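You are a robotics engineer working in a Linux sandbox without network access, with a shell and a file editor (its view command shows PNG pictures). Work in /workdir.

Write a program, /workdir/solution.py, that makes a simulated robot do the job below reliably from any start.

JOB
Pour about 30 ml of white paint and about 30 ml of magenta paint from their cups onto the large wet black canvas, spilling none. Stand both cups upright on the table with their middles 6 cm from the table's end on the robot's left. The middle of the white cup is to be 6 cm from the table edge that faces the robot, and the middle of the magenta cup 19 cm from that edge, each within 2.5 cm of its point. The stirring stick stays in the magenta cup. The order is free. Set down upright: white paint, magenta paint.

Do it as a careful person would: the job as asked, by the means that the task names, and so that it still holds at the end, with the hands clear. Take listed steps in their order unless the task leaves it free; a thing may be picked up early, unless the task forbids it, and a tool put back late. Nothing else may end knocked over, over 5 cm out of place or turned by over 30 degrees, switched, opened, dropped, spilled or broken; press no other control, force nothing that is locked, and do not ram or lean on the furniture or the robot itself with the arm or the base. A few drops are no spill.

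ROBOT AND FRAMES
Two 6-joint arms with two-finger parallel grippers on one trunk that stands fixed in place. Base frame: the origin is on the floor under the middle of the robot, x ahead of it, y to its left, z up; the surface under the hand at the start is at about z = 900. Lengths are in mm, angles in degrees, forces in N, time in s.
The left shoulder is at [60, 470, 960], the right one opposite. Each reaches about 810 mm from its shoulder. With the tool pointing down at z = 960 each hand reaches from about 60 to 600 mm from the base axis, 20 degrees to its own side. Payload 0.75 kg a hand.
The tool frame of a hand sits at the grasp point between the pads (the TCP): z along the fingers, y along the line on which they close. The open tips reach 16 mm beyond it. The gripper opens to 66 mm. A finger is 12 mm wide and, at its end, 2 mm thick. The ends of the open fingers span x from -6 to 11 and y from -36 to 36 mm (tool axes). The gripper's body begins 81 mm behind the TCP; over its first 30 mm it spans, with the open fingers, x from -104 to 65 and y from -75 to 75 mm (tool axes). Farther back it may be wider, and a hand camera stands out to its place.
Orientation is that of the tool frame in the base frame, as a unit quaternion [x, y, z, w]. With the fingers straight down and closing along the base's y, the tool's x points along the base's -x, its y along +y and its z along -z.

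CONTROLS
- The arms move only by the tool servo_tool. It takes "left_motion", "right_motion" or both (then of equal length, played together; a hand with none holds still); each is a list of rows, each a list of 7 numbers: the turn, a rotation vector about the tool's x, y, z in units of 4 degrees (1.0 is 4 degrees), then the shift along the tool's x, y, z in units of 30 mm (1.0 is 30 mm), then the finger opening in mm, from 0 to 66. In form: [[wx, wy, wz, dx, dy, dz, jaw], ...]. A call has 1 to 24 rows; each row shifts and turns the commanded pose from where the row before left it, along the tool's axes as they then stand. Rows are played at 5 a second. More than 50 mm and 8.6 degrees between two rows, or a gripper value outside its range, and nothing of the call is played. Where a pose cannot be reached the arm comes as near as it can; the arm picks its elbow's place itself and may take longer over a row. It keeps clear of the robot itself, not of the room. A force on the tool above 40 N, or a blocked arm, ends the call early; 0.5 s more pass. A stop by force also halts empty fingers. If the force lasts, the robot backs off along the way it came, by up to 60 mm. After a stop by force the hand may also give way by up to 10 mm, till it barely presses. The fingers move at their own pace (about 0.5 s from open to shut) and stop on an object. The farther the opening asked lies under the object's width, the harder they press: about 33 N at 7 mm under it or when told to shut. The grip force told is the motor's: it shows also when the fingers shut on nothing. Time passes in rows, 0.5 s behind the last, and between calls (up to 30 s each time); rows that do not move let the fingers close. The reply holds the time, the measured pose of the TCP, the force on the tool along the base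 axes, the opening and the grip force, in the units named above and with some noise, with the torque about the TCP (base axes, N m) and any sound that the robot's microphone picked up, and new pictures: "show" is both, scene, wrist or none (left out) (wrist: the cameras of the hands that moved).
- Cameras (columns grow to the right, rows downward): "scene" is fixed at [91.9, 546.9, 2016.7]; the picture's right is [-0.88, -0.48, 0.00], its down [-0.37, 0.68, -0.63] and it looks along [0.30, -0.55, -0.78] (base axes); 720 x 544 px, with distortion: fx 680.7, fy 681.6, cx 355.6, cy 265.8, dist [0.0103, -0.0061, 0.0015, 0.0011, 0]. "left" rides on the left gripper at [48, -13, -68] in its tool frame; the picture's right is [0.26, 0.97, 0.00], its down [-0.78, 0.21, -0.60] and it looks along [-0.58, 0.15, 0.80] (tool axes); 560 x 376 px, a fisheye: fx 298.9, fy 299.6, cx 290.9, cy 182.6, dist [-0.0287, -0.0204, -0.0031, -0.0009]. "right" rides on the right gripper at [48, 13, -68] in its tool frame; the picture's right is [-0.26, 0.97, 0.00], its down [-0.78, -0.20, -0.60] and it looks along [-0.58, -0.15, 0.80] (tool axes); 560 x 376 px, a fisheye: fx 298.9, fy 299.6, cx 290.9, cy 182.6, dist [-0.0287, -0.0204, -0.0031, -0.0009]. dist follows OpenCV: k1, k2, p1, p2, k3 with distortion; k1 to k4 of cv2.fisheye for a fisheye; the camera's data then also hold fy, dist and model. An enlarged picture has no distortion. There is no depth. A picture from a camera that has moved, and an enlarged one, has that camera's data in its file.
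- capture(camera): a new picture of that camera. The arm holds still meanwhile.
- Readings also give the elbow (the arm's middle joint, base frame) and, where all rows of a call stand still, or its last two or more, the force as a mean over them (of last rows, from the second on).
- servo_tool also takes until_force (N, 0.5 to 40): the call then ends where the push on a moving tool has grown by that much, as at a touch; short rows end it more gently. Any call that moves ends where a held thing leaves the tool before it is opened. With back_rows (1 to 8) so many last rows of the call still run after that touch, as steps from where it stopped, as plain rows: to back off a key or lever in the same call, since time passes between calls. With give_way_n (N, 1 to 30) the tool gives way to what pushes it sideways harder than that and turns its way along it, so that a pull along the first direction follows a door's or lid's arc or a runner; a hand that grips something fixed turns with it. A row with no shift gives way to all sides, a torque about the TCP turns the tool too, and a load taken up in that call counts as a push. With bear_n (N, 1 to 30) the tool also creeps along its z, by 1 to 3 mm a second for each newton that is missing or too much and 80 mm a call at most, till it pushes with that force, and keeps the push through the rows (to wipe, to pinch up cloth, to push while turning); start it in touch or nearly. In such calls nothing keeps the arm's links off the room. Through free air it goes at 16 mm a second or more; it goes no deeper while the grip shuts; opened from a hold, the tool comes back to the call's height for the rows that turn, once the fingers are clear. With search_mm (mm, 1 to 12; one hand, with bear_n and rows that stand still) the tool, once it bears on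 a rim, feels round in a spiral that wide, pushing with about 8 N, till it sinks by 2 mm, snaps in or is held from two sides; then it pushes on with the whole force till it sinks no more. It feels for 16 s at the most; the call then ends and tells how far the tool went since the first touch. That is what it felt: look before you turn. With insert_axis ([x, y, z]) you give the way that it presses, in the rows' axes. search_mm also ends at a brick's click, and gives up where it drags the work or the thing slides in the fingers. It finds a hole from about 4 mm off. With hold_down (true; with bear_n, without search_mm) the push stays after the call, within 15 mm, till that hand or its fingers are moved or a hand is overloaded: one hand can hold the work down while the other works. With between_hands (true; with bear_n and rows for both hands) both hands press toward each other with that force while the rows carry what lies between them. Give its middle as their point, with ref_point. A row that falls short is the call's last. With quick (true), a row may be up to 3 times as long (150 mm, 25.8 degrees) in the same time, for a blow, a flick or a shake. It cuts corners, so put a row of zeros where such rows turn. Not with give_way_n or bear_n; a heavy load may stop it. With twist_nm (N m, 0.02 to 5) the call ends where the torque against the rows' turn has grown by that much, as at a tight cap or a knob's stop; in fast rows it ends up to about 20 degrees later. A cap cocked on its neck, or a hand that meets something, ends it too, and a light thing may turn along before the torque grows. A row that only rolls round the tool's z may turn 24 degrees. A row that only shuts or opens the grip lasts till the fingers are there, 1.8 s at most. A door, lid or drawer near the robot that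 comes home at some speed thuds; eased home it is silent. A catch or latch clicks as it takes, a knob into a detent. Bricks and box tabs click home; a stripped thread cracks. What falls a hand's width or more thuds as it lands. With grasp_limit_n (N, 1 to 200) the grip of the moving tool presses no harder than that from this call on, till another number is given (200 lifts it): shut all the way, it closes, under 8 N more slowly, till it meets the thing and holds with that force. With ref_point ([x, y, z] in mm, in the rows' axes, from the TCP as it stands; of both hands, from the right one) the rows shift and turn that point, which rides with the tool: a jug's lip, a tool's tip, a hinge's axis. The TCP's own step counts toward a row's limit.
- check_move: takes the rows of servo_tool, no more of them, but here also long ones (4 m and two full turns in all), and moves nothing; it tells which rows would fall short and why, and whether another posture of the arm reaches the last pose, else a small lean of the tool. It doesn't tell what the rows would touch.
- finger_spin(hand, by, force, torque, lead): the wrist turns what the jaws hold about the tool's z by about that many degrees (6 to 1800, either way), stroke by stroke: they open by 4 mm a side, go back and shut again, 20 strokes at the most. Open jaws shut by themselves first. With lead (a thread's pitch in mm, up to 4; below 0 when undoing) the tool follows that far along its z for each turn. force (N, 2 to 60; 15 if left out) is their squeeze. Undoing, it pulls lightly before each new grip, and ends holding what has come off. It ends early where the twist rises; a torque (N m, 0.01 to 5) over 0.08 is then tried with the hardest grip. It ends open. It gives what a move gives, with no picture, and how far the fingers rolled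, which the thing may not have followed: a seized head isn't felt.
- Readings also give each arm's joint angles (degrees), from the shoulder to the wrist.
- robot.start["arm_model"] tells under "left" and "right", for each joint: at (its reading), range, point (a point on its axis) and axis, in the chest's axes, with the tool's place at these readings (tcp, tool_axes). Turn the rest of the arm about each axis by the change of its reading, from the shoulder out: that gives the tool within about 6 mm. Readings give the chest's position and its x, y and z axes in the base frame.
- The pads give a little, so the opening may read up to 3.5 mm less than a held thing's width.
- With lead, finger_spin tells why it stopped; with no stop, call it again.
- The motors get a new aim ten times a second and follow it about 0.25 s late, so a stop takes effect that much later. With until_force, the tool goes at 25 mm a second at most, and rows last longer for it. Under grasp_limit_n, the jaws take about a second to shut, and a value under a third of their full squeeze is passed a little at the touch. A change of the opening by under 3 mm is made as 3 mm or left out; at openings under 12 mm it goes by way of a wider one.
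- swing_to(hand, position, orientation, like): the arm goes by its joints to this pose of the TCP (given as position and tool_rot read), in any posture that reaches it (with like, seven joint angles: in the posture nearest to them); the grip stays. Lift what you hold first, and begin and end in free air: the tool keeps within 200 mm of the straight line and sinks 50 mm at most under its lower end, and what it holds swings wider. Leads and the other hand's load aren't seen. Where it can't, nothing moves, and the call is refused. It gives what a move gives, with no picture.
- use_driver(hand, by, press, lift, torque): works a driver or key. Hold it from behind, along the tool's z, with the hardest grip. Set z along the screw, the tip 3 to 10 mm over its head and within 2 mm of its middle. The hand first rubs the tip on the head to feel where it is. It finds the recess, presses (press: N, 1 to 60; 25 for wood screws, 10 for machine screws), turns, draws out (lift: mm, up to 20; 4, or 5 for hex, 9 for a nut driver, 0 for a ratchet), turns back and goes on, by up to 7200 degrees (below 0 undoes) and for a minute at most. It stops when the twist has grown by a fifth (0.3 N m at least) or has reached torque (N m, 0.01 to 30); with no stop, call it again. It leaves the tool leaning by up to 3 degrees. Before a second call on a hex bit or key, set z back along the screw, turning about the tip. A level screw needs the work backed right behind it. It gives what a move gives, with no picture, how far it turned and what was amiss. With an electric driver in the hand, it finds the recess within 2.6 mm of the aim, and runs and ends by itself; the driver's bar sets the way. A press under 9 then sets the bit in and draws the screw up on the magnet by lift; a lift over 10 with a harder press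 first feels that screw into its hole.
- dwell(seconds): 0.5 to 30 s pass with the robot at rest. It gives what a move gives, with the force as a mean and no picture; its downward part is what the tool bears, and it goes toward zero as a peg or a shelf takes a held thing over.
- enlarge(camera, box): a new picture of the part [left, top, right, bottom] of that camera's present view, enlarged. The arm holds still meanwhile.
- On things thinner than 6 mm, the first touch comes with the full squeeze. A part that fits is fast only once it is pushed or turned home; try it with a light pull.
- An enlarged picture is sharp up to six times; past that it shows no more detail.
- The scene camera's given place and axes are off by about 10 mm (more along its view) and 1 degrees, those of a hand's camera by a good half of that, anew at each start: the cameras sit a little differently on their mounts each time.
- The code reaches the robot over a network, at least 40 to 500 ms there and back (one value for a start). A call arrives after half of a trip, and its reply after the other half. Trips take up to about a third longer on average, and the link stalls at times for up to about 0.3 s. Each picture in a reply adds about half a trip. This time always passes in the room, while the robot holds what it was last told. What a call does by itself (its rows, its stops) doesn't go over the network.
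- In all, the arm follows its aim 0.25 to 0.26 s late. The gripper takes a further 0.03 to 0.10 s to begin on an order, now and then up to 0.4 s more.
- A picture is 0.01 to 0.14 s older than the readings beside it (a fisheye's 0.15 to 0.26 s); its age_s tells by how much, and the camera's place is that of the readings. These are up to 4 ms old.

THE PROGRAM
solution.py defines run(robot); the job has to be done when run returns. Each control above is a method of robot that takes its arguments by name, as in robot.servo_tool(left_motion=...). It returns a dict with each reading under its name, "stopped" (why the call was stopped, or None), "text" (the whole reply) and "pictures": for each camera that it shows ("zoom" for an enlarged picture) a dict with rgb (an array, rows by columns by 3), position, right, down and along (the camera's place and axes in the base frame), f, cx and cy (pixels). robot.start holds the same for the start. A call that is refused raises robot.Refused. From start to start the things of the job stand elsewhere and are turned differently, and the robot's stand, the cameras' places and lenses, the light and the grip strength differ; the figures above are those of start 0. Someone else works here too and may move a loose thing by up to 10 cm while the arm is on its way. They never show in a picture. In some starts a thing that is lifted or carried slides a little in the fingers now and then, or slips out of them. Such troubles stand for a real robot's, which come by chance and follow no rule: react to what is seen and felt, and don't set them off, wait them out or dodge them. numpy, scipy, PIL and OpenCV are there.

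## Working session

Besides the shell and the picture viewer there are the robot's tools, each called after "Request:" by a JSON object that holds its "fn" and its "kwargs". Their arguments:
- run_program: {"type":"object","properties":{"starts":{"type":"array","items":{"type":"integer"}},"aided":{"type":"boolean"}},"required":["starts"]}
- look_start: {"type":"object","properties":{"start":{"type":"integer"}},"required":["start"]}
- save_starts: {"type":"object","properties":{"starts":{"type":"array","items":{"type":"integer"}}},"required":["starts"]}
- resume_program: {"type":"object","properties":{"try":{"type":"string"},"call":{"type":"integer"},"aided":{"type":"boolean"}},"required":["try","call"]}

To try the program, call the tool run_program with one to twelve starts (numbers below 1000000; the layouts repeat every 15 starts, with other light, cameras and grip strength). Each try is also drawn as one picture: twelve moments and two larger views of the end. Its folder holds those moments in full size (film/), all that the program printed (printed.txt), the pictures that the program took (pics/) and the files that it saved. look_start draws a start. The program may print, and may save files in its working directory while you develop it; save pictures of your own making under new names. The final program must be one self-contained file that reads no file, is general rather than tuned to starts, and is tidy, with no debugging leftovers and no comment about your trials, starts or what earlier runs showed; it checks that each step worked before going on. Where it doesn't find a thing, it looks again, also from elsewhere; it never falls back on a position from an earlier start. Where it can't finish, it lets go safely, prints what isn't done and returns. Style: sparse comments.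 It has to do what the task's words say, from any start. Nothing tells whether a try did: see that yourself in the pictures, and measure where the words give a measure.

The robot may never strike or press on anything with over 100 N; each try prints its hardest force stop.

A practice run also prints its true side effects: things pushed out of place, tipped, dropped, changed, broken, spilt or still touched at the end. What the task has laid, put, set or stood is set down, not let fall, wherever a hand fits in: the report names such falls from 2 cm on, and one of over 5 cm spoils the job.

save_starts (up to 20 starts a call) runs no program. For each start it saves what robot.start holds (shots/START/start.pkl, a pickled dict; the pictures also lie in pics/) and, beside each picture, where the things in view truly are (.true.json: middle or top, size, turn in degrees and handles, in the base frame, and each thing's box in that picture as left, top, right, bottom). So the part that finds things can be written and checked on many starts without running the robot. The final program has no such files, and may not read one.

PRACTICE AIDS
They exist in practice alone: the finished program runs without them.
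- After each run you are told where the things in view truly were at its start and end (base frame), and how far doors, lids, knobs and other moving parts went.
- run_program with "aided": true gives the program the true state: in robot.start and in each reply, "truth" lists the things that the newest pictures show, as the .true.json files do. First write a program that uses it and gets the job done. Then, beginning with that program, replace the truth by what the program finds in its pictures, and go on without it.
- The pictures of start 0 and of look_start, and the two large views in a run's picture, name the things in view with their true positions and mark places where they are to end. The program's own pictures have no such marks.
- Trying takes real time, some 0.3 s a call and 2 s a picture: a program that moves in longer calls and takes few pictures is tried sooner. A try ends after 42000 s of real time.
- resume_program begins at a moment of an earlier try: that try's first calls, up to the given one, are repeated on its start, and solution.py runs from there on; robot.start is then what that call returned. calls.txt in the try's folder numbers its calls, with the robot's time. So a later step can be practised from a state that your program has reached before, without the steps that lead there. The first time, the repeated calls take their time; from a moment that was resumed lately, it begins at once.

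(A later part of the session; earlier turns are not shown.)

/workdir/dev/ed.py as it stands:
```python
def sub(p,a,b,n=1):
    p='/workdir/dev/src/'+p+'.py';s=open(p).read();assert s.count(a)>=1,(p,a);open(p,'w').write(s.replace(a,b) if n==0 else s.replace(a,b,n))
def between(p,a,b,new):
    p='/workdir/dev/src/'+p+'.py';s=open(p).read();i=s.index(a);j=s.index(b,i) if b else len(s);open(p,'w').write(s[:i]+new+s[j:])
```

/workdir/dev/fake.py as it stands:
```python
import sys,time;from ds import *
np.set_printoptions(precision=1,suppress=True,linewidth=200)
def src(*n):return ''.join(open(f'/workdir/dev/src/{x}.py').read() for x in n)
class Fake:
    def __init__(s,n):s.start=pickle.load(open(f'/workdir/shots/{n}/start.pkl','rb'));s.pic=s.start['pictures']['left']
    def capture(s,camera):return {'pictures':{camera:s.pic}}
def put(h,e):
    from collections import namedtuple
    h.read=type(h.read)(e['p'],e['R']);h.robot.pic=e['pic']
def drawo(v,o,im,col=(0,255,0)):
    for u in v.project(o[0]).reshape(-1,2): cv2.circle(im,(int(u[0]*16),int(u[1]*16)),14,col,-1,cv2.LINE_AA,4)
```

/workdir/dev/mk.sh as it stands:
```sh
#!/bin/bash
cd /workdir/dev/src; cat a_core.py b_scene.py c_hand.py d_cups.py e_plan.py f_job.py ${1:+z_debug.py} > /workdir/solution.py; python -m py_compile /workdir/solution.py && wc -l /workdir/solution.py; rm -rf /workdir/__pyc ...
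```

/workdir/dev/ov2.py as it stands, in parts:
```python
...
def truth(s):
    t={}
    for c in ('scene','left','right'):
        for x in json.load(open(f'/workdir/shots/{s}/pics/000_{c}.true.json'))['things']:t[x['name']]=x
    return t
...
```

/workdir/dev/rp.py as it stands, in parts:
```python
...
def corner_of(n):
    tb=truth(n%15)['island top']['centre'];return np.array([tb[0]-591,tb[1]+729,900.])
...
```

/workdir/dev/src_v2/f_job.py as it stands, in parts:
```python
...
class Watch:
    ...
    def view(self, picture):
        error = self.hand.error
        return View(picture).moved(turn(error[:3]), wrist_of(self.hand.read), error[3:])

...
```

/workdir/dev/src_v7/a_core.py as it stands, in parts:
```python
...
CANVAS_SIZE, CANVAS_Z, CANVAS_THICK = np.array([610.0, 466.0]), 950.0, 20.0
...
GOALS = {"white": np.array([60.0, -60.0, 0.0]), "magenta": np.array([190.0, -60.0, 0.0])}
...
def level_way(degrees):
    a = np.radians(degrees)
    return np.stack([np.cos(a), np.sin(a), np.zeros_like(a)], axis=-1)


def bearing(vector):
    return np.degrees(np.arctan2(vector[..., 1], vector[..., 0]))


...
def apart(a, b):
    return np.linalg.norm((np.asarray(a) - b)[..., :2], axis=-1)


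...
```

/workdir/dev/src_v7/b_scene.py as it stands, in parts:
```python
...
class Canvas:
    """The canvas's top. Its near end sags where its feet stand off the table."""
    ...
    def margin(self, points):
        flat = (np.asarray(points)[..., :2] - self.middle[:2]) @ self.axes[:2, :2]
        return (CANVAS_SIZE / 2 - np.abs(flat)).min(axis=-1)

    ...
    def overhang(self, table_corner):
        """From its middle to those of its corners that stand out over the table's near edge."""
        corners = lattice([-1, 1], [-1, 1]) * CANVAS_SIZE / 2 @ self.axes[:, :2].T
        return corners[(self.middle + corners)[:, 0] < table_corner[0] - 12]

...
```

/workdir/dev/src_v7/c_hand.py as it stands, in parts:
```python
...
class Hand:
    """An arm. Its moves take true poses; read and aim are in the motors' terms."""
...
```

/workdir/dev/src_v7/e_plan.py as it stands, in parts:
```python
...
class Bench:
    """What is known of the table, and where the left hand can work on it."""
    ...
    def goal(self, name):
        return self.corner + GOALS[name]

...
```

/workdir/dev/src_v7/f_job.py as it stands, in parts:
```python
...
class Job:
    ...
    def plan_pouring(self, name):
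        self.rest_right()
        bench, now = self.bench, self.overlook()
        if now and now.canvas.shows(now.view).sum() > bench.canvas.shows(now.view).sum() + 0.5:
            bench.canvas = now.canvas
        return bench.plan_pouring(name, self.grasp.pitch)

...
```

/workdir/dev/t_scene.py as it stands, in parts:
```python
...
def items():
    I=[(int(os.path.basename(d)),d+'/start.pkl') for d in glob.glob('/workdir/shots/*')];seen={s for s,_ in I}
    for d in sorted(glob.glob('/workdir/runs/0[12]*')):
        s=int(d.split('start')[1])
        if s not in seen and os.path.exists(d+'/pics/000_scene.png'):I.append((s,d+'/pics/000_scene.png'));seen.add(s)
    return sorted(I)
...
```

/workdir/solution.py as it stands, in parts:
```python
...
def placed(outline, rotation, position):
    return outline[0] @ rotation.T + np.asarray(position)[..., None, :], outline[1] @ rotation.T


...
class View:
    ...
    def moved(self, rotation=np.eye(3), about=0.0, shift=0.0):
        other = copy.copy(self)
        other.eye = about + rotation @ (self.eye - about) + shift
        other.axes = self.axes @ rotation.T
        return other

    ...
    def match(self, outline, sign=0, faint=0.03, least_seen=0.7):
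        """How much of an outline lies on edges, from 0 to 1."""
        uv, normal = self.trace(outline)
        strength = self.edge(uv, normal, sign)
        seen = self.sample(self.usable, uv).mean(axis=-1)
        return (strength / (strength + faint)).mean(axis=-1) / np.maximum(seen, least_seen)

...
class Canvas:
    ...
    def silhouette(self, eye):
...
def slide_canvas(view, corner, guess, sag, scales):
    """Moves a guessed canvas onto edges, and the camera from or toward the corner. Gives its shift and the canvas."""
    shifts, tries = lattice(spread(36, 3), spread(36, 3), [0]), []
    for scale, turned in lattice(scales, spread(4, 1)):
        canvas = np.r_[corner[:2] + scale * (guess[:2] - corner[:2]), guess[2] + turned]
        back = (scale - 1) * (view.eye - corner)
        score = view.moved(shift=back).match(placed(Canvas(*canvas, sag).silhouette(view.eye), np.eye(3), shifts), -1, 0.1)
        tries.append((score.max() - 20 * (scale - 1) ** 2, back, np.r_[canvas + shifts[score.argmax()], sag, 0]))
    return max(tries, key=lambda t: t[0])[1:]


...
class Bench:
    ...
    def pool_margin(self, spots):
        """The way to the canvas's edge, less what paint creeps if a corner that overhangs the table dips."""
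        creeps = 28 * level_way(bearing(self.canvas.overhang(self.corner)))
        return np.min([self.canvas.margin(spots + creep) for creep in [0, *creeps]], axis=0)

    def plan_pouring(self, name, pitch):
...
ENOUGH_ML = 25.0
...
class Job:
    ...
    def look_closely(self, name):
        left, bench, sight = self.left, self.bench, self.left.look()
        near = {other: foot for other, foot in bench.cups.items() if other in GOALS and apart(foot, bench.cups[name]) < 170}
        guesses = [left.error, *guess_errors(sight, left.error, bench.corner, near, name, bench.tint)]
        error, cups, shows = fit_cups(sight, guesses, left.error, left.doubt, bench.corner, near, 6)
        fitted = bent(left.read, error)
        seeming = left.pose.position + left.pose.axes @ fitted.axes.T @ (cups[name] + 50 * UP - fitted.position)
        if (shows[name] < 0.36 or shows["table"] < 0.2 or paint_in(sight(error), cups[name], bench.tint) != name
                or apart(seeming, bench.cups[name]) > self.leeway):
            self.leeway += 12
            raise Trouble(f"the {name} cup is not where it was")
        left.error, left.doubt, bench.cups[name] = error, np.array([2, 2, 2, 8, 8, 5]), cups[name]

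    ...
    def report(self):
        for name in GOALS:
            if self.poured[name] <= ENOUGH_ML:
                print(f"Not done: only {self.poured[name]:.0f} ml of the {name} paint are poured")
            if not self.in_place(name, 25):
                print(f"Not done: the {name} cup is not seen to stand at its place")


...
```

Request:
{"fn": "run_program", "kwargs": {"starts": [90,91,94,96,97,101,102,104], "aided": true}}

```text
start 90: the program ran to its end; ended at 158 s after 76 calls; force stops 0; side effects: spilled 36 ml or g; spilled 36 ml, and the words allow no drop; something was spilt; picture: runs/029_start90/film.png
truly, at the start (base frame, mm): white paint cup middle [415.0, 203.0, 948.0], turned -62.0 degrees; large wet canvas middle [635.0, -211.0, 925.0], turned -91.0 degrees; island top middle [879.0, -491.0, 881.0], turned 90.0 degrees; magenta paint cup middle [559.0, 166.0, 947.0], turned 90.0 degrees; white-dipped stirring stick middle [339.0, -539.0, 901.0], turned -75.0 degrees; silicone spatula middle [440.0, -654.0, 907.0], turned -8.0 degrees; magenta-dipped stirring stick middle [564.0, 183.0, 971.0], turned 75.0 degrees; navy-dipped stirring stick middle [670.0, -632.0, 971.0], turned -157.0 degrees
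truly, at the end (base frame, mm): white paint cup middle [349.0, 179.0, 948.0], turned -61.0 degrees; large wet canvas middle [635.0, -211.0, 925.0], turned -91.0 degrees; island top middle [879.0, -491.0, 881.0], turned 90.0 degrees; magenta paint cup middle [474.0, 178.0, 947.0], turned 91.0 degrees; magenta-dipped stirring stick middle [458.0, 172.0, 970.0], turned -169.0 degrees; copper-dipped stirring stick middle [625.0, 133.0, 901.0], turned -174.0 degrees; white-dipped stirring stick middle [339.0, -539.0, 901.0], turned -75.0 degrees; gold paint cup middle [731.0, 166.0, 948.0], turned 90.0 degrees; silicone spatula middle [440.0, -654.0, 907.0], turned -8.0 degrees; gold-dipped stirring stick middle [743.0, 153.0, 971.0], turned -48.0 degrees; navy-dipped stirring stick middle [670.0, -632.0, 971.0], turned -157.0 degrees; measuring jug middle [697.0, -625.0, 962.0], turned -171.0 degrees
truly, parts that move: torch gas knob turns from 0 (shut) to 90 (open) degrees: 0 at the start, 0 to 0 on the way, 0 at the end; torch igniter button slides from 0 (shut) to 6 (open) mm: -0 at the start, -0 to -0 on the way, -0 at the end
pick white -70.0 15.0
pick magenta -75.0 15.0
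ran to 56.8 of 57.0 w 0.0
ran to 63.2 of 63.0 w 0.0
calibrated magenta

start 91: the program ran to its end; ended at 176 s after 77 calls; force stops 0; side effects: spilled 47 ml or g; spilled 47 ml, and the words allow no drop; something was spilt; picture: runs/029_start91/film.png
truly, at the start (base frame, mm): white paint cup middle [449.0, 122.0, 948.0], turned 23.0 degrees; large wet canvas middle [609.0, -209.0, 925.0], turned 5.0 degrees; island top middle [879.0, -541.0, 881.0], turned 90.0 degrees; magenta paint cup middle [559.0, 116.0, 947.0], turned 90.0 degrees; white-dipped stirring stick middle [339.0, -589.0, 901.0], turned -75.0 degrees; silicone spatula middle [440.0, -704.0, 907.0], turned -8.0 degrees
truly, at the end (base frame, mm): white paint cup middle [348.0, 129.0, 948.0], turned 24.0 degrees; large wet canvas middle [609.0, -209.0, 925.0], turned 5.0 degrees; island top middle [879.0, -541.0, 881.0], turned 90.0 degrees; magenta paint cup middle [477.0, 125.0, 947.0], turned 87.0 degrees; magenta-dipped stirring stick middle [471.0, 104.0, 978.0], turned -111.0 degrees; copper-dipped stirring stick middle [625.0, 83.0, 901.0], turned -174.0 degrees; white-dipped stirring stick middle [339.0, -589.0, 901.0], turned -75.0 degrees; gold paint cup middle [731.0, 116.0, 948.0], turned 90.0 degrees; gold-dipped stirring stick middle [743.0, 103.0, 971.0], turned -48.0 degrees; silicone spatula middle [440.0, -704.0, 907.0], turned -8.0 degrees; navy-dipped stirring stick middle [670.0, -682.0, 971.0], turned -157.0 degrees; measuring jug middle [697.0, -675.0, 962.0], turned -171.0 degrees
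truly, parts that move: torch gas knob turns from 0 (shut) to 90 (open) degrees: 0 at the start, 0 to 0 on the way, 0 at the end; torch igniter button slides from 0 (shut) to 6 (open) mm: -0 at the start, -0 to -0 on the way, -0 at the end
pick white -70.0 15.0
pick magenta -70.0 15.0
ran to 57.1 of 57.0 w -0.2
ran to 63.1 of 63.0 w -1.2
calibrated magenta

start 94: the program ran to its end; ended at 164 s after 77 calls; force stops 0; side effects: spilled 21 ml or g; spilled 21 ml, and the words allow no drop; something was spilt; picture: runs/029_start94/film.png
truly, at the start (base frame, mm): white paint cup middle [428.0, 197.0, 948.0], turned -75.0 degrees; large wet canvas middle [554.0, -184.0, 925.0], turned 172.0 degrees; island top middle [879.0, -491.0, 881.0], turned 90.0 degrees; magenta paint cup middle [559.0, 166.0, 947.0], turned 90.0 degrees; white-dipped stirring stick middle [339.0, -539.0, 901.0], turned -75.0 degrees; silicone spatula middle [440.0, -654.0, 907.0], turned -8.0 degrees; magenta-dipped stirring stick middle [564.0, 183.0, 971.0], turned 75.0 degrees; navy-dipped stirring stick middle [670.0, -632.0, 971.0], turned -157.0 degrees
truly, at the end (base frame, mm): white paint cup middle [344.0, 179.0, 948.0], turned -75.0 degrees; large wet canvas middle [554.0, -184.0, 925.0], turned 172.0 degrees; island top middle [879.0, -491.0, 881.0], turned 90.0 degrees; magenta paint cup middle [473.0, 177.0, 947.0], turned 95.0 degrees; magenta-dipped stirring stick middle [461.0, 165.0, 970.0], turned -144.0 degrees; copper-dipped stirring stick middle [625.0, 133.0, 901.0], turned -174.0 degrees; white-dipped stirring stick middle [339.0, -539.0, 901.0], turned -75.0 degrees; gold paint cup middle [731.0, 166.0, 948.0], turned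 90.0 degrees; gold-dipped stirring stick middle [743.0, 153.0, 971.0], turned -48.0 degrees; silicone spatula middle [440.0, -654.0, 907.0], turned -8.0 degrees; navy-dipped stirring stick middle [670.0, -632.0, 971.0], turned -157.0 degrees; measuring jug middle [697.0, -625.0, 962.0], turned -171.0 degrees
truly, parts that move: torch gas knob turns from 0 (shut) to 90 (open) degrees: 0 at the start, 0 to 0 on the way, 0 at the end; torch igniter button slides from 0 (shut) to 6 (open) mm: -0 at the start, -0 to -0 on the way, -0 at the end
pick white -70.0 15.0
pick magenta -75.0 15.0
ran to 57.1 of 57.0 w 0.0
ran to 63.4 of 63.0 w 0.0
calibrated magenta

start 96: the program ran to its end; ended at 140 s after 53 calls; force stops 0; side effects: spilled 27 ml or g; spilled 27 ml, and the words allow no drop; something was spilt; picture: runs/029_start96/film.png
truly, at the start (base frame, mm): white paint cup middle [468.0, 176.0, 948.0], turned -179.0 degrees; large wet canvas middle [573.0, -225.0, 925.0], turned 174.0 degrees; island top middle [879.0, -491.0, 881.0], turned 90.0 degrees; magenta paint cup middle [559.0, 166.0, 947.0], turned 90.0 degrees; white-dipped stirring stick middle [339.0, -539.0, 901.0], turned -75.0 degrees; silicone spatula middle [440.0, -654.0, 907.0], turned -8.0 degrees; magenta-dipped stirring stick middle [564.0, 183.0, 971.0], turned 75.0 degrees; navy-dipped stirring stick middle [670.0, -632.0, 971.0], turned -157.0 degrees
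truly, at the end (base frame, mm): white paint cup middle [346.0, 178.0, 948.0], turned -168.0 degrees; large wet canvas middle [573.0, -225.0, 925.0], turned 174.0 degrees; island top middle [879.0, -491.0, 881.0], turned 90.0 degrees; magenta paint cup middle [559.0, 166.0, 947.0], turned 90.0 degrees; magenta-dipped stirring stick middle [563.0, 182.0, 970.0], turned 75.0 degrees; white-dipped stirring stick middle [339.0, -539.0, 901.0], turned -75.0 degrees; silicone spatula middle [440.0, -654.0, 907.0], turned -8.0 degrees; copper-dipped stirring stick middle [625.0, 133.0, 901.0], turned -174.0 degrees; navy-dipped stirring stick middle [670.0, -632.0, 971.0], turned -157.0 degrees; measuring jug middle [697.0, -625.0, 962.0], turned -171.0 degrees
truly, parts that move: torch gas knob turns from 0 (shut) to 90 (open) degrees: 0 at the start, 0 to 0 on the way, 0 at the end; torch igniter button slides from 0 (shut) to 6 (open) mm: -0 at the start, -0 to -0 on the way, -0 at the end
pick white -85.0 15.0
ran to 66.0 of 66.0 w 0.0
ran to 72.2 of 72.0 w -0.4
calibrated white

start 97: the program ran to its end; ended at 134 s after 53 calls; force stops 0; side effects: spilled 19 ml or g; spilled 19 ml, and the words allow no drop; something was spilt; picture: runs/029_start97/film.png
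truly, at the start (base frame, mm): white paint cup middle [454.0, 195.0, 948.0], turned -99.0 degrees; large wet canvas middle [568.0, -150.0, 925.0], turned -179.0 degrees; island top middle [879.0, -491.0, 881.0], turned 90.0 degrees; magenta paint cup middle [559.0, 166.0, 947.0], turned 90.0 degrees; white-dipped stirring stick middle [339.0, -539.0, 901.0], turned -75.0 degrees; silicone spatula middle [440.0, -654.0, 907.0], turned -8.0 degrees; magenta-dipped stirring stick middle [564.0, 183.0, 971.0], turned 75.0 degrees; navy-dipped stirring stick middle [670.0, -632.0, 971.0], turned -157.0 degrees
truly, at the end (base frame, mm): white paint cup middle [346.0, 180.0, 948.0], turned -95.0 degrees; large wet canvas middle [568.0, -150.0, 925.0], turned -179.0 degrees; island top middle [879.0, -491.0, 881.0], turned 90.0 degrees; magenta paint cup middle [559.0, 166.0, 947.0], turned 90.0 degrees; magenta-dipped stirring stick middle [563.0, 182.0, 970.0], turned 75.0 degrees; white-dipped stirring stick middle [339.0, -539.0, 901.0], turned -75.0 degrees; silicone spatula middle [440.0, -654.0, 907.0], turned -8.0 degrees; copper-dipped stirring stick middle [625.0, 133.0, 901.0], turned -174.0 degrees; navy-dipped stirring stick middle [670.0, -632.0, 971.0], turned -157.0 degrees; measuring jug middle [697.0, -625.0, 962.0], turned -171.0 degrees
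truly, parts that move: torch gas knob turns from 0 (shut) to 90 (open) degrees: 0 at the start, 0 to 0 on the way, 0 at the end
pick white -70.0 15.0
ran to 66.2 of 66.0 w 0.0
ran to 71.7 of 72.0 w 0.0
calibrated white

start 101: the program ran to its end; ended at 164 s after 76 calls; force stops 0; side effects: spilled 39 ml or g; spilled 39 ml, and the words allow no drop; something was spilt; picture: runs/029_start101/film.png
truly, at the start (base frame, mm): white paint cup middle [465.0, 156.0, 948.0], turned -10.0 degrees; large wet canvas middle [708.0, -204.0, 925.0], turned -178.0 degrees; island top middle [879.0, -491.0, 881.0], turned 90.0 degrees; magenta paint cup middle [559.0, 166.0, 947.0], turned 90.0 degrees; white-dipped stirring stick middle [339.0, -539.0, 901.0], turned -75.0 degrees; silicone spatula middle [440.0, -654.0, 907.0], turned -8.0 degrees; magenta-dipped stirring stick middle [564.0, 183.0, 971.0], turned 75.0 degrees; navy-dipped stirring stick middle [670.0, -632.0, 971.0], turned -157.0 degrees
truly, at the end (base frame, mm): white paint cup middle [347.0, 179.0, 948.0], turned -3.0 degrees; large wet canvas middle [708.0, -204.0, 925.0], turned -178.0 degrees; island top middle [879.0, -491.0, 881.0], turned 90.0 degrees; magenta paint cup middle [474.0, 178.0, 947.0], turned 90.0 degrees; magenta-dipped stirring stick middle [459.0, 182.0, 970.0], turned 164.0 degrees; copper-dipped stirring stick middle [625.0, 133.0, 901.0], turned -174.0 degrees; white-dipped stirring stick middle [339.0, -539.0, 901.0], turned -75.0 degrees; gold paint cup middle [731.0, 166.0, 948.0], turned 90.0 degrees; gold-dipped stirring stick middle [743.0, 153.0, 971.0], turned -48.0 degrees; silicone spatula middle [440.0, -654.0, 907.0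], turned -8.0 degrees; navy-dipped stirring stick middle [670.0, -632.0, 971.0], turned -157.0 degrees; measuring jug middle [697.0, -625.0, 962.0], turned -171.0 degrees
truly, parts that move: torch gas knob turns from 0 (shut) to 90 (open) degrees: 0 at the start, 0 to 0 on the way, 0 at the end; torch igniter button slides from 0 (shut) to 6 (open) mm: -0 at the start, -0 to -0 on the way, -0 at the end
pick white -75.0 15.0
pick magenta -75.0 15.0
ran to 57.1 of 57.0 w 0.3
ran to 62.9 of 63.0 w 0.0
calibrated magenta

start 102: the program ran to its end; ended at 124 s after 52 calls; force stops 0; side effects: spilled 29 ml or g; spilled 29 ml, and the words allow no drop; something was spilt; picture: runs/029_start102/film.png
truly, at the start (base frame, mm): white paint cup middle [495.0, 200.0, 948.0], turned 65.0 degrees; large wet canvas middle [627.0, -146.0, 925.0], turned 178.0 degrees; island top middle [929.0, -491.0, 881.0], turned 90.0 degrees; magenta paint cup middle [609.0, 166.0, 947.0], turned 90.0 degrees; white-dipped stirring stick middle [389.0, -539.0, 901.0], turned -75.0 degrees; silicone spatula middle [490.0, -654.0, 907.0], turned -8.0 degrees
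truly, at the end (base frame, mm): white paint cup middle [398.0, 178.0, 948.0], turned 67.0 degrees; large wet canvas middle [627.0, -146.0, 925.0], turned 178.0 degrees; island top middle [929.0, -491.0, 881.0], turned 90.0 degrees; magenta paint cup middle [609.0, 166.0, 947.0], turned 90.0 degrees; magenta-dipped stirring stick middle [613.0, 182.0, 970.0], turned 75.0 degrees; white-dipped stirring stick middle [389.0, -539.0, 901.0], turned -75.0 degrees; silicone spatula middle [490.0, -654.0, 907.0], turned -8.0 degrees; copper-dipped stirring stick middle [675.0, 133.0, 901.0], turned -174.0 degrees; navy-dipped stirring stick middle [720.0, -632.0, 971.0], turned -157.0 degrees
truly, parts that move: torch gas knob turns from 0 (shut) to 90 (open) degrees: 0 at the start, 0 to 0 on the way, 0 at the end; torch igniter button slides from 0 (shut) to 6 (open) mm: -0 at the start, -0 to -0 on the way, -0 at the end
pick white -70.0 15.0
ran to 65.8 of 66.0 w 0.0
ran to 72.0 of 72.0 w 0.0
calibrated white

start 104: the program ran to its end; ended at 128 s after 55 calls; force stops 0; side effects: spilled 33 ml or g; spilled 33 ml, and the words allow no drop; something was spilt; picture: runs/029_start104/film.png
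truly, at the start (base frame, mm): white paint cup middle [460.0, 139.0, 948.0], turned 115.0 degrees; large wet canvas middle [606.0, -264.0, 925.0], turned 174.0 degrees; island top middle [879.0, -541.0, 881.0], turned 90.0 degrees; magenta paint cup middle [559.0, 116.0, 947.0], turned 90.0 degrees; white-dipped stirring stick middle [339.0, -589.0, 901.0], turned -75.0 degrees; silicone spatula middle [440.0, -704.0, 907.0], turned -8.0 degrees
truly, at the end (base frame, mm): white paint cup middle [345.0, 129.0, 948.0], turned 99.0 degrees; large wet canvas middle [606.0, -264.0, 925.0], turned 174.0 degrees; island top middle [879.0, -541.0, 881.0], turned 90.0 degrees; magenta paint cup middle [559.0, 116.0, 947.0], turned 90.0 degrees; magenta-dipped stirring stick middle [563.0, 132.0, 970.0], turned 75.0 degrees; white-dipped stirring stick middle [339.0, -589.0, 901.0], turned -75.0 degrees; copper-dipped stirring stick middle [625.0, 83.0, 901.0], turned -174.0 degrees; silicone spatula middle [440.0, -704.0, 907.0], turned -8.0 degrees; navy-dipped stirring stick middle [670.0, -682.0, 971.0], turned -157.0 degrees; measuring jug middle [697.0, -675.0, 962.0], turned -171.0 degrees
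truly, parts that move: torch gas knob turns from 0 (shut) to 90 (open) degrees: 0 at the start, 0 to 0 on the way, 0 at the end; torch igniter button slides from 0 (shut) to 6 (open) mm: -0 at the start, -0 to -0 on the way, -0 at the end
pick white -55.0 15.0
ran to 65.8 of 66.0 w 0.0
ran to 72.6 of 72.0 w -0.1
calibrated white
```

```bash
cd /workdir/dev; ./mk.sh; python hl.py 029 2>&1 | grep -v "None None None" | cut -c1-140
```

```text
1210 /workdir/solution.py
029_start101 w table 51.25 None None held
029_start101 m table 55.25 41.5 36.9 held
029_start102 w table 42.75 30.25 25.2 held
029_start104 w table 45.25 None None held
029_start90 w table 50.0 None None held
029_start90 m table None 41.5 None held
029_start91 w table 41.0 None None held
029_start91 m table 55.5 38.25 45.7 held
029_start94 w table 43.75 None None held
029_start94 m table None 42.75 None held
029_start96 w table 42.0 None None held
029_start97 w table 38.0 33.0 10.0 held
```

View /tmp/a.png

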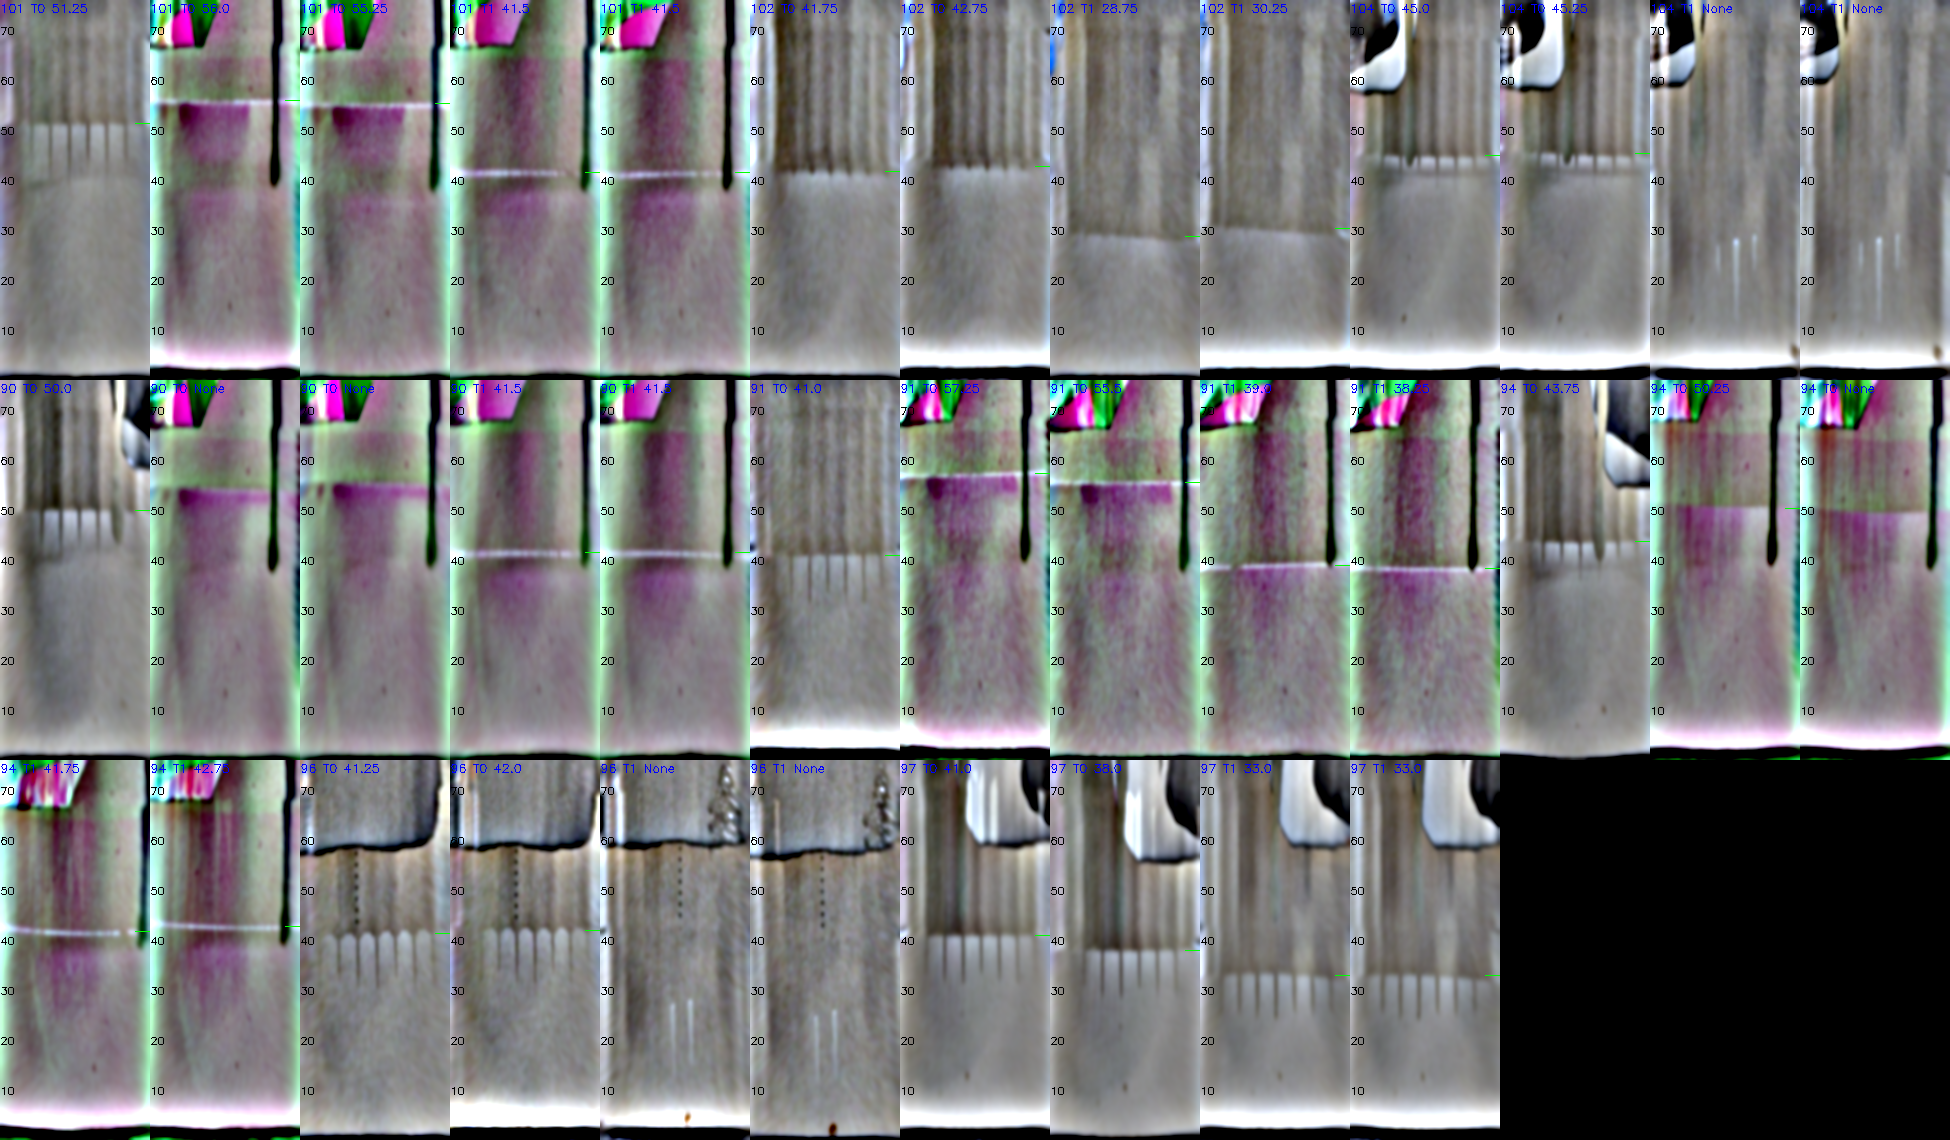

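```bash
cd /workdir/dev; cat t_plan.py; cat > t_plan2.py <<'E'
from rp import *
def pm(size,perp):
    def f(self,spots):
        flat=self.canvas.axes[:2,:2];c=self.canvas.overhang(self.corner)
        if perp:c=c@flat/CANVAS_SIZE**2@flat.T
        return np.min([self.canvas.margin(spots+k) for k in [0,*size*level_way(bearing(c))]],axis=0)
    return f
for n in (3,7,5,9,4,6):
    T=truth(n);cv=T['large wet canvas'];c=corner_of(n);h=Hand(Fake(n),'left');h.joints=np.array([-55,20,0,60,0,-50,0.])
    yaw=[v for k,v in cv.items() if 'turn' in k][0];canvas=Canvas(*cv['centre'][:2],(yaw+45)%180-45)
    for size,perp in ((28,0),(28,1),(40,1),(55,1)):
        Bench.pool_margin=pm(size,perp);b=Bench(h,c,canvas);o=''
        b.cups={'white':b.goal('white'),'magenta':c+[272,-72,0],'other':c+[440,-70,0]}
        for name in GOALS:
            p=b.plan_pouring(name,15);b.puddles.append(p.spot);f=(p.spot-canvas.middle)@canvas.axes
            o+=f' {name[0]} near {305+f[0]:.0f} left {233-f[1]:.0f} R{apart(p.spot,h.shoulder):.0f}'
        print(n,len(canvas.overhang(c)),size,perp,o)
E
python t_plan2.py
```

```text
from fake import *
exec(src('a_core','b_scene','c_hand','d_cups','e_plan','f_job'))
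for s in range(15):
    r=Fake(s);h=Hand(r,'left');hr=Hand(r,'right');T=truth(s);tb=T['island top']['centre'];c0=np.array([tb[0]-591,tb[1]+729,900]);tc=T['large wet canvas']
    h.joints=h.joints_for(Pose(c0+[100,220,260],facing(-80,17)),h.joints);hr.joints=hr.joints_for(Pose(np.array([400,-420,1180.]),facing(80,70)),hr.joints)
    lk=''.join('y' if h.reaches([Pose(c0+o,facing(a,b))]) else 'N' for o,a,b in LOOKOUTS)
    b=Bench(h,c0,Canvas(*tc['centre'][:2],tc['yaw']));b.cups={n:at_height(T[n+' paint cup']['centre'],900) for n in GOALS};b.cups['other']=c0+[443,-72,0]
    import pickle;b.canvas.painted=read_scene(pickle.load(open(f'/workdir/shots/{s}/start.pkl','rb'))['pictures']['scene'])[1].painted
    out=[];t=time.time()
    for n in GOALS:
        w=b.way_in(n,b.cups[n]);spot,shown,P,to=b.plan_pouring(n,w[1]);b.puddles.append(spot);foot,hd=b.place_for(n,w[1])
        posts=''.join('y' if hr.reaches([Pose(shown.position-220*level_way(a)+15*level_way(a-90)+35*UP,facing(a,-4))]) else 'N' for a in Watch.HEADINGS)
        A=overhead(holding(b.cups[n],*w));B=overhead(shown);B=Pose(B.position+max(h.overreach(B),0)*level_way(bearing(h.shoulder-wrist_of(B))),B.axes);C=overhead(holding(foot,hd,w[1]))
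        def line(a,c):return [Pose(a.position+(c.position-a.position)*k-40*UP,turn(turn_vector(c.axes@a.axes.T),k)@a.axes) for k in np.linspace(0,1,12)]
        rm=b.room(line(A,B)+line(B,backed(shown,0,10))+line(B,C),n)
        out.append(f"{n[0]} {w[0]:.0f} {spot[:2].round()} m{b.canvas.margin(spot):.0f}/{b.pool_margin(spot):.0f} bare{apart(spot,b.canvas.middle+b.canvas.painted).min():.0f} r{apart(spot,h.shoulder):.0f} h{bearing(P.axes[:,2]):.0f} sh{apart(shown.position,P.position):.0f},{shown.position[2]:.0f} room{rm:.0f} {posts} |");b.cups[n]=foot
    print(s,lk,*out,f'sep {apart(*b.puddles):.0f} {time.time()-t:.1f}s')Traceback (most recent call last):
  File "/workdir/dev/t_plan2.py", line 10, in <module>
    yaw=[v for k,v in cv.items() if 'turn' in k][0];canvas=Canvas(*cv['centre'][:2],(yaw+45)%180-45)
        ~~~~~~~~~~~~~~~~~~~~~~~~~~~~~~~~~~~~~~~~^^^
IndexError: list index out of range
```

```bash
cd /workdir/dev; sed -i "s/yaw=\[v for k,v in cv.items() if 'turn' in k\]\[0\]/yaw=cv['yaw']/; s/h.joints=np.array(\[-55,20,0,60,0,-50,0.\])/h.joints=h.joints_for(Pose(c+[100,220,260],facing(-80,17)),h.joints)/" t_plan2.py; python t_plan2.py
```

```text
3 1 28 0  w near 202 left 123 R740 m near 146 left 138 R730Traceback (most recent call last):
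  File "/workdir/dev/t_plan2.py", line 15, in <module>
    p=b.plan_pouring(name,15);b.puddles.append(p.spot);f=(p.spot-canvas.middle)@canvas.axes
  File "<string>", line 744, in plan_pouring
  File "/workdir/dev/t_plan2.py", line 5, in f
    if perp:c=c@flat/CANVAS_SIZE**2@flat.T
              ~^~~~~
ValueError: matmul: Input operand 1 has a mismatch in its core dimension 0, with gufunc signature (n?,k),(k,m?)->(n?,m?) (size 2 is different from 3)
```

```bash
cd /workdir/dev; sed -i "s/flat=self.canvas.axes\[:2,:2\]/flat=self.canvas.axes[:,:2]/" t_plan2.py; python t_plan2.py
```

```text
3 1 28 0  w near 202 left 123 R740 m near 146 left 138 R730
3 1 28 1  w near 194 left 127 R740 m near 137 left 142 R730
3 1 40 1  w near 194 left 127 R740 m near 137 left 142 R730
3 1 55 1  w near 202 left 123 R740 m near 137 left 142 R730
7 2 28 0  w near 144 left 258 R735 m near 203 left 158 R680
7 2 28 1  w near 138 left 267 R740 m near 195 left 163 R680
7 2 40 1  w near 147 left 262 R740 m near 203 left 158 R680
7 2 55 1  w near 155 left 258 R740 m near 235 left 171 R710
5 2 28 0  w near 134 left 178 R735 m near 181 left 144 R730
5 2 28 1  w near 218 left 130 R740 m near 143 left 155 R720
5 2 40 1  w near 202 left 142 R740 m near 148 left 164 R730
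5 2 55 1  w near 143 left 155 R720 m near 157 left 159 R730
9 2 28 0  w near 283 left 148 R735 m near 169 left 166 R680
9 2 28 1  w near 276 left 154 R735 m near 161 left 171 R680
9 2 40 1  w near 276 left 154 R735 m near 161 left 171 R680
9 2 55 1  w near 272 left 164 R740 m near 159 left 184 R690
4 1 28 0  w near 147 left 262 R740 m near 188 left 152 R680
4 1 28 1  w near 147 left 262 R740 m near 188 left 152 R680
4 1 40 1  w near 147 left 262 R740 m near 188 left 152 R680
4 1 55 1  w near 154 left 257 R740 m near 195 left 145 R680
6 1 28 0  w near 243 left 121 R740 m near 149 left 188 R730
6 1 28 1  w near 239 left 117 R735 m near 143 left 179 R720
6 1 40 1  w near 243 left 121 R740 m near 149 left 188 R730
6 1 55 1  w near 146 left 201 R740 m near 222 left 127 R730
```

```bash
cd /workdir/dev; python - <<'E'
from ed import *
sub('e_plan','''        creeps = 28 * level_way(bearing(self.canvas.overhang(self.corner)))
        return np.min([self.canvas.margin(spots + creep) for creep in [0, *creeps]], axis=0)
''','''        sides = self.canvas.axes[:, :2]
        downhill = bearing(self.canvas.overhang(self.corner) @ sides / CANVAS_SIZE ** 2 @ sides.T)
        return np.min([self.canvas.margin(spots + creep) for creep in [0, *32 * level_way(downhill)]], axis=0)
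''')
sub('f_job','''            if self.poured[name] <= ENOUGH_ML:
                print(f"Not done: only {self.poured[name]:.0f} ml of the {name} paint are poured")
''','''            verdict = "Done:" if self.poured[name] > ENOUGH_ML else "Not done: only"
            print(f"{verdict} about {self.poured[name]:.0f} ml of the {name} paint are poured")
''')
E
./mk.sh; python - <<'E'
import ast,builtins,re
s=open('/workdir/solution.py').read();t=ast.parse(s)
defs=[n.name for n in ast.walk(t) if isinstance(n,(ast.FunctionDef,ast.ClassDef))]
defs+=[x.id for n in t.body if isinstance(n,ast.Assign) for tt in n.targets for x in ast.walk(tt) if isinstance(x,ast.Name)]
print('unused',[d for d in defs if len(re.findall(r'\b'+d+r'\b',s))<2])
stored={n.id for n in ast.walk(t) if isinstance(n,ast.Name) and isinstance(n.ctx,ast.Store)}|set(defs)|{a.arg for n in ast.walk(t) if isinstance(n,ast.arguments) for a in n.args+n.kwonlyargs+[x for x in (n.vararg,n.kwarg) if x]}|{(a.asname or a.name) for n in ast.walk(t) if isinstance(n,(ast.Import,ast.ImportFrom)) for a in n.names}|{n.name for n in ast.walk(t) if isinstance(n,ast.ExceptHandler)}
print('undefined',{n.id for n in ast.walk(t) if isinstance(n,ast.Name)}-stored-set(dir(builtins)))
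print('long',[(i+1,len(l)) for i,l in enumerate(s.split('\n')) if len(l)>122])
print(re.findall(r'open\(|pickle|truth|debug|trial|start \d',s))
E
python t_plan.py 2>&1 | tail -3 | cut -c1-200; sed -i 's/)\[1\].painted/).canvas.painted/' t_plan.py
```

```text
1211 /workdir/solution.py
unused ['run']
undefined set()
long [(304, 123), (977, 124)]
[]
12 yyyyy w -70 [457. -25.] m118/112 bare125 r635 h-71 sh65,1100 room46 yyyy | m -70 [567. -55.] m144/144 bare65 r730 h-60 sh65,1100 room54 yyNy | sep 114 0.9s
13 yyyyy w -90 [ 515. -113.] m110/110 bare125 r740 h-66 sh65,1100 room16 yyNy | m -70 [ 471. -133.] m123/123 bare147 r730 h-70 sh65,1100 room78 yyyy | sep 49 0.7s
14 yyyyy w -55 [ 424. -168.] m114/114 bare122 r735 h-74 sh65,1100 room50 yyyy | m -70 [ 463. -139.] m123/123 bare125 r730 h-70 sh65,1100 room59 yyyy | sep 48 1.0s
```

View /workdir/runs/028_start94/film.png

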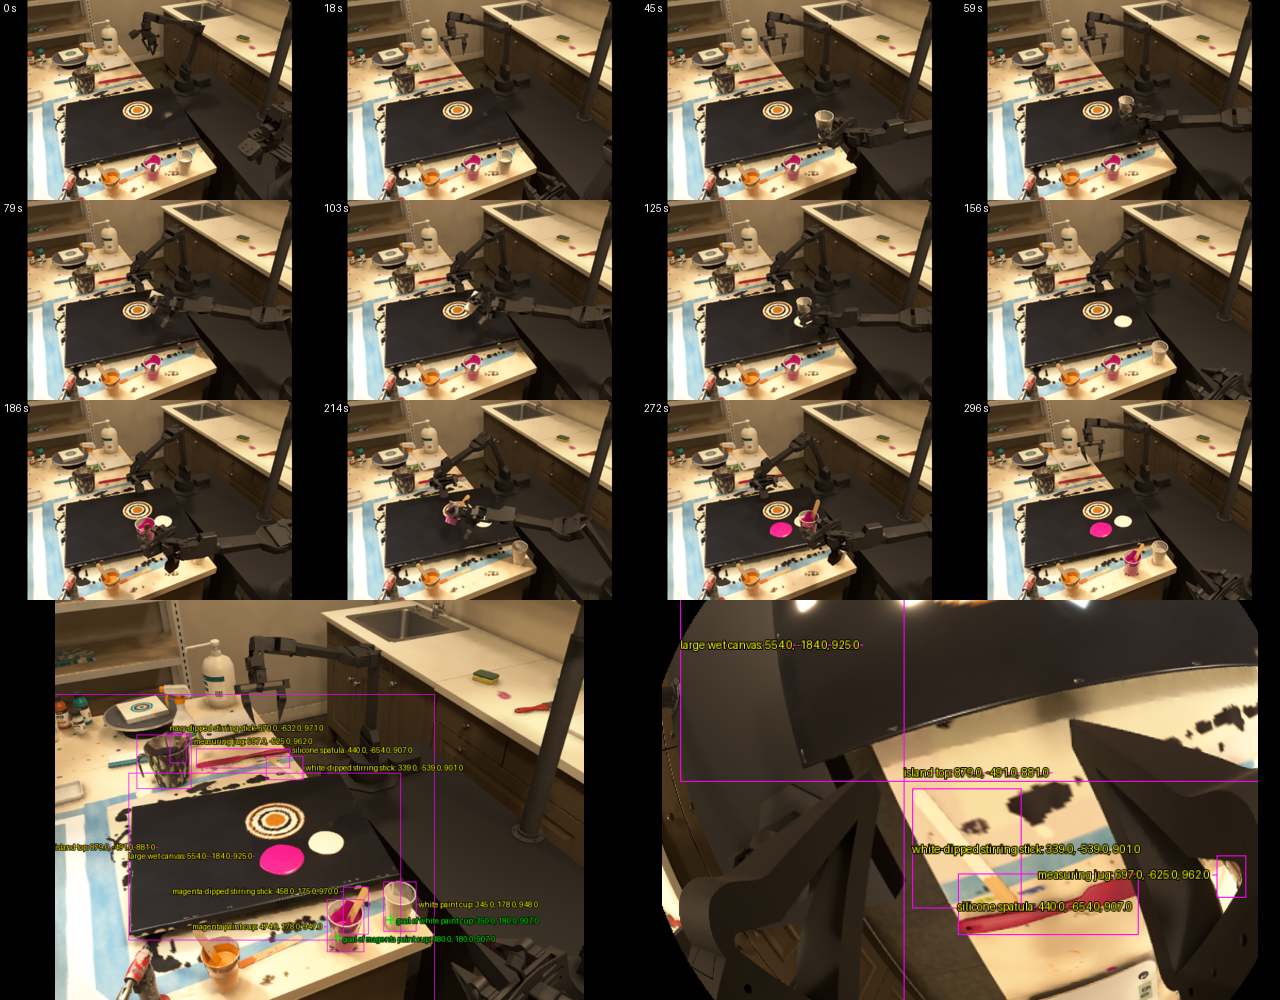

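```bash
cd /workdir/dev; sed -n '304p;977p' /workdir/solution.py; python - <<'E'
from ed import *
sub('b_scene','''        score = view.moved(shift=back).match(placed(Canvas(*canvas, sag).silhouette(view.eye), np.eye(3), shifts), -1, 0.1)
''','''        outline = Canvas(*canvas, sag).silhouette(view.eye)
        score = view.moved(shift=back).match(placed(outline, np.eye(3), shifts), -1, 0.1)
''')
sub('f_job','''        near = {other: foot for other, foot in bench.cups.items() if other in GOALS and apart(foot, bench.cups[name]) < 170}
''','''        near = {other: foot for other, foot in bench.cups.items()
                if other in GOALS and apart(foot, bench.cups[name]) < 170}
''')
E
./mk.sh; cp -r src src_v8; cp /workdir/solution.py v8_clean.py
```

```text
        score = view.moved(shift=back).match(placed(Canvas(*canvas, sag).silhouette(view.eye), np.eye(3), shifts), -1, 0.1)
        near = {other: foot for other, foot in bench.cups.items() if other in GOALS and apart(foot, bench.cups[name]) < 170}
1213 /workdir/solution.py
```

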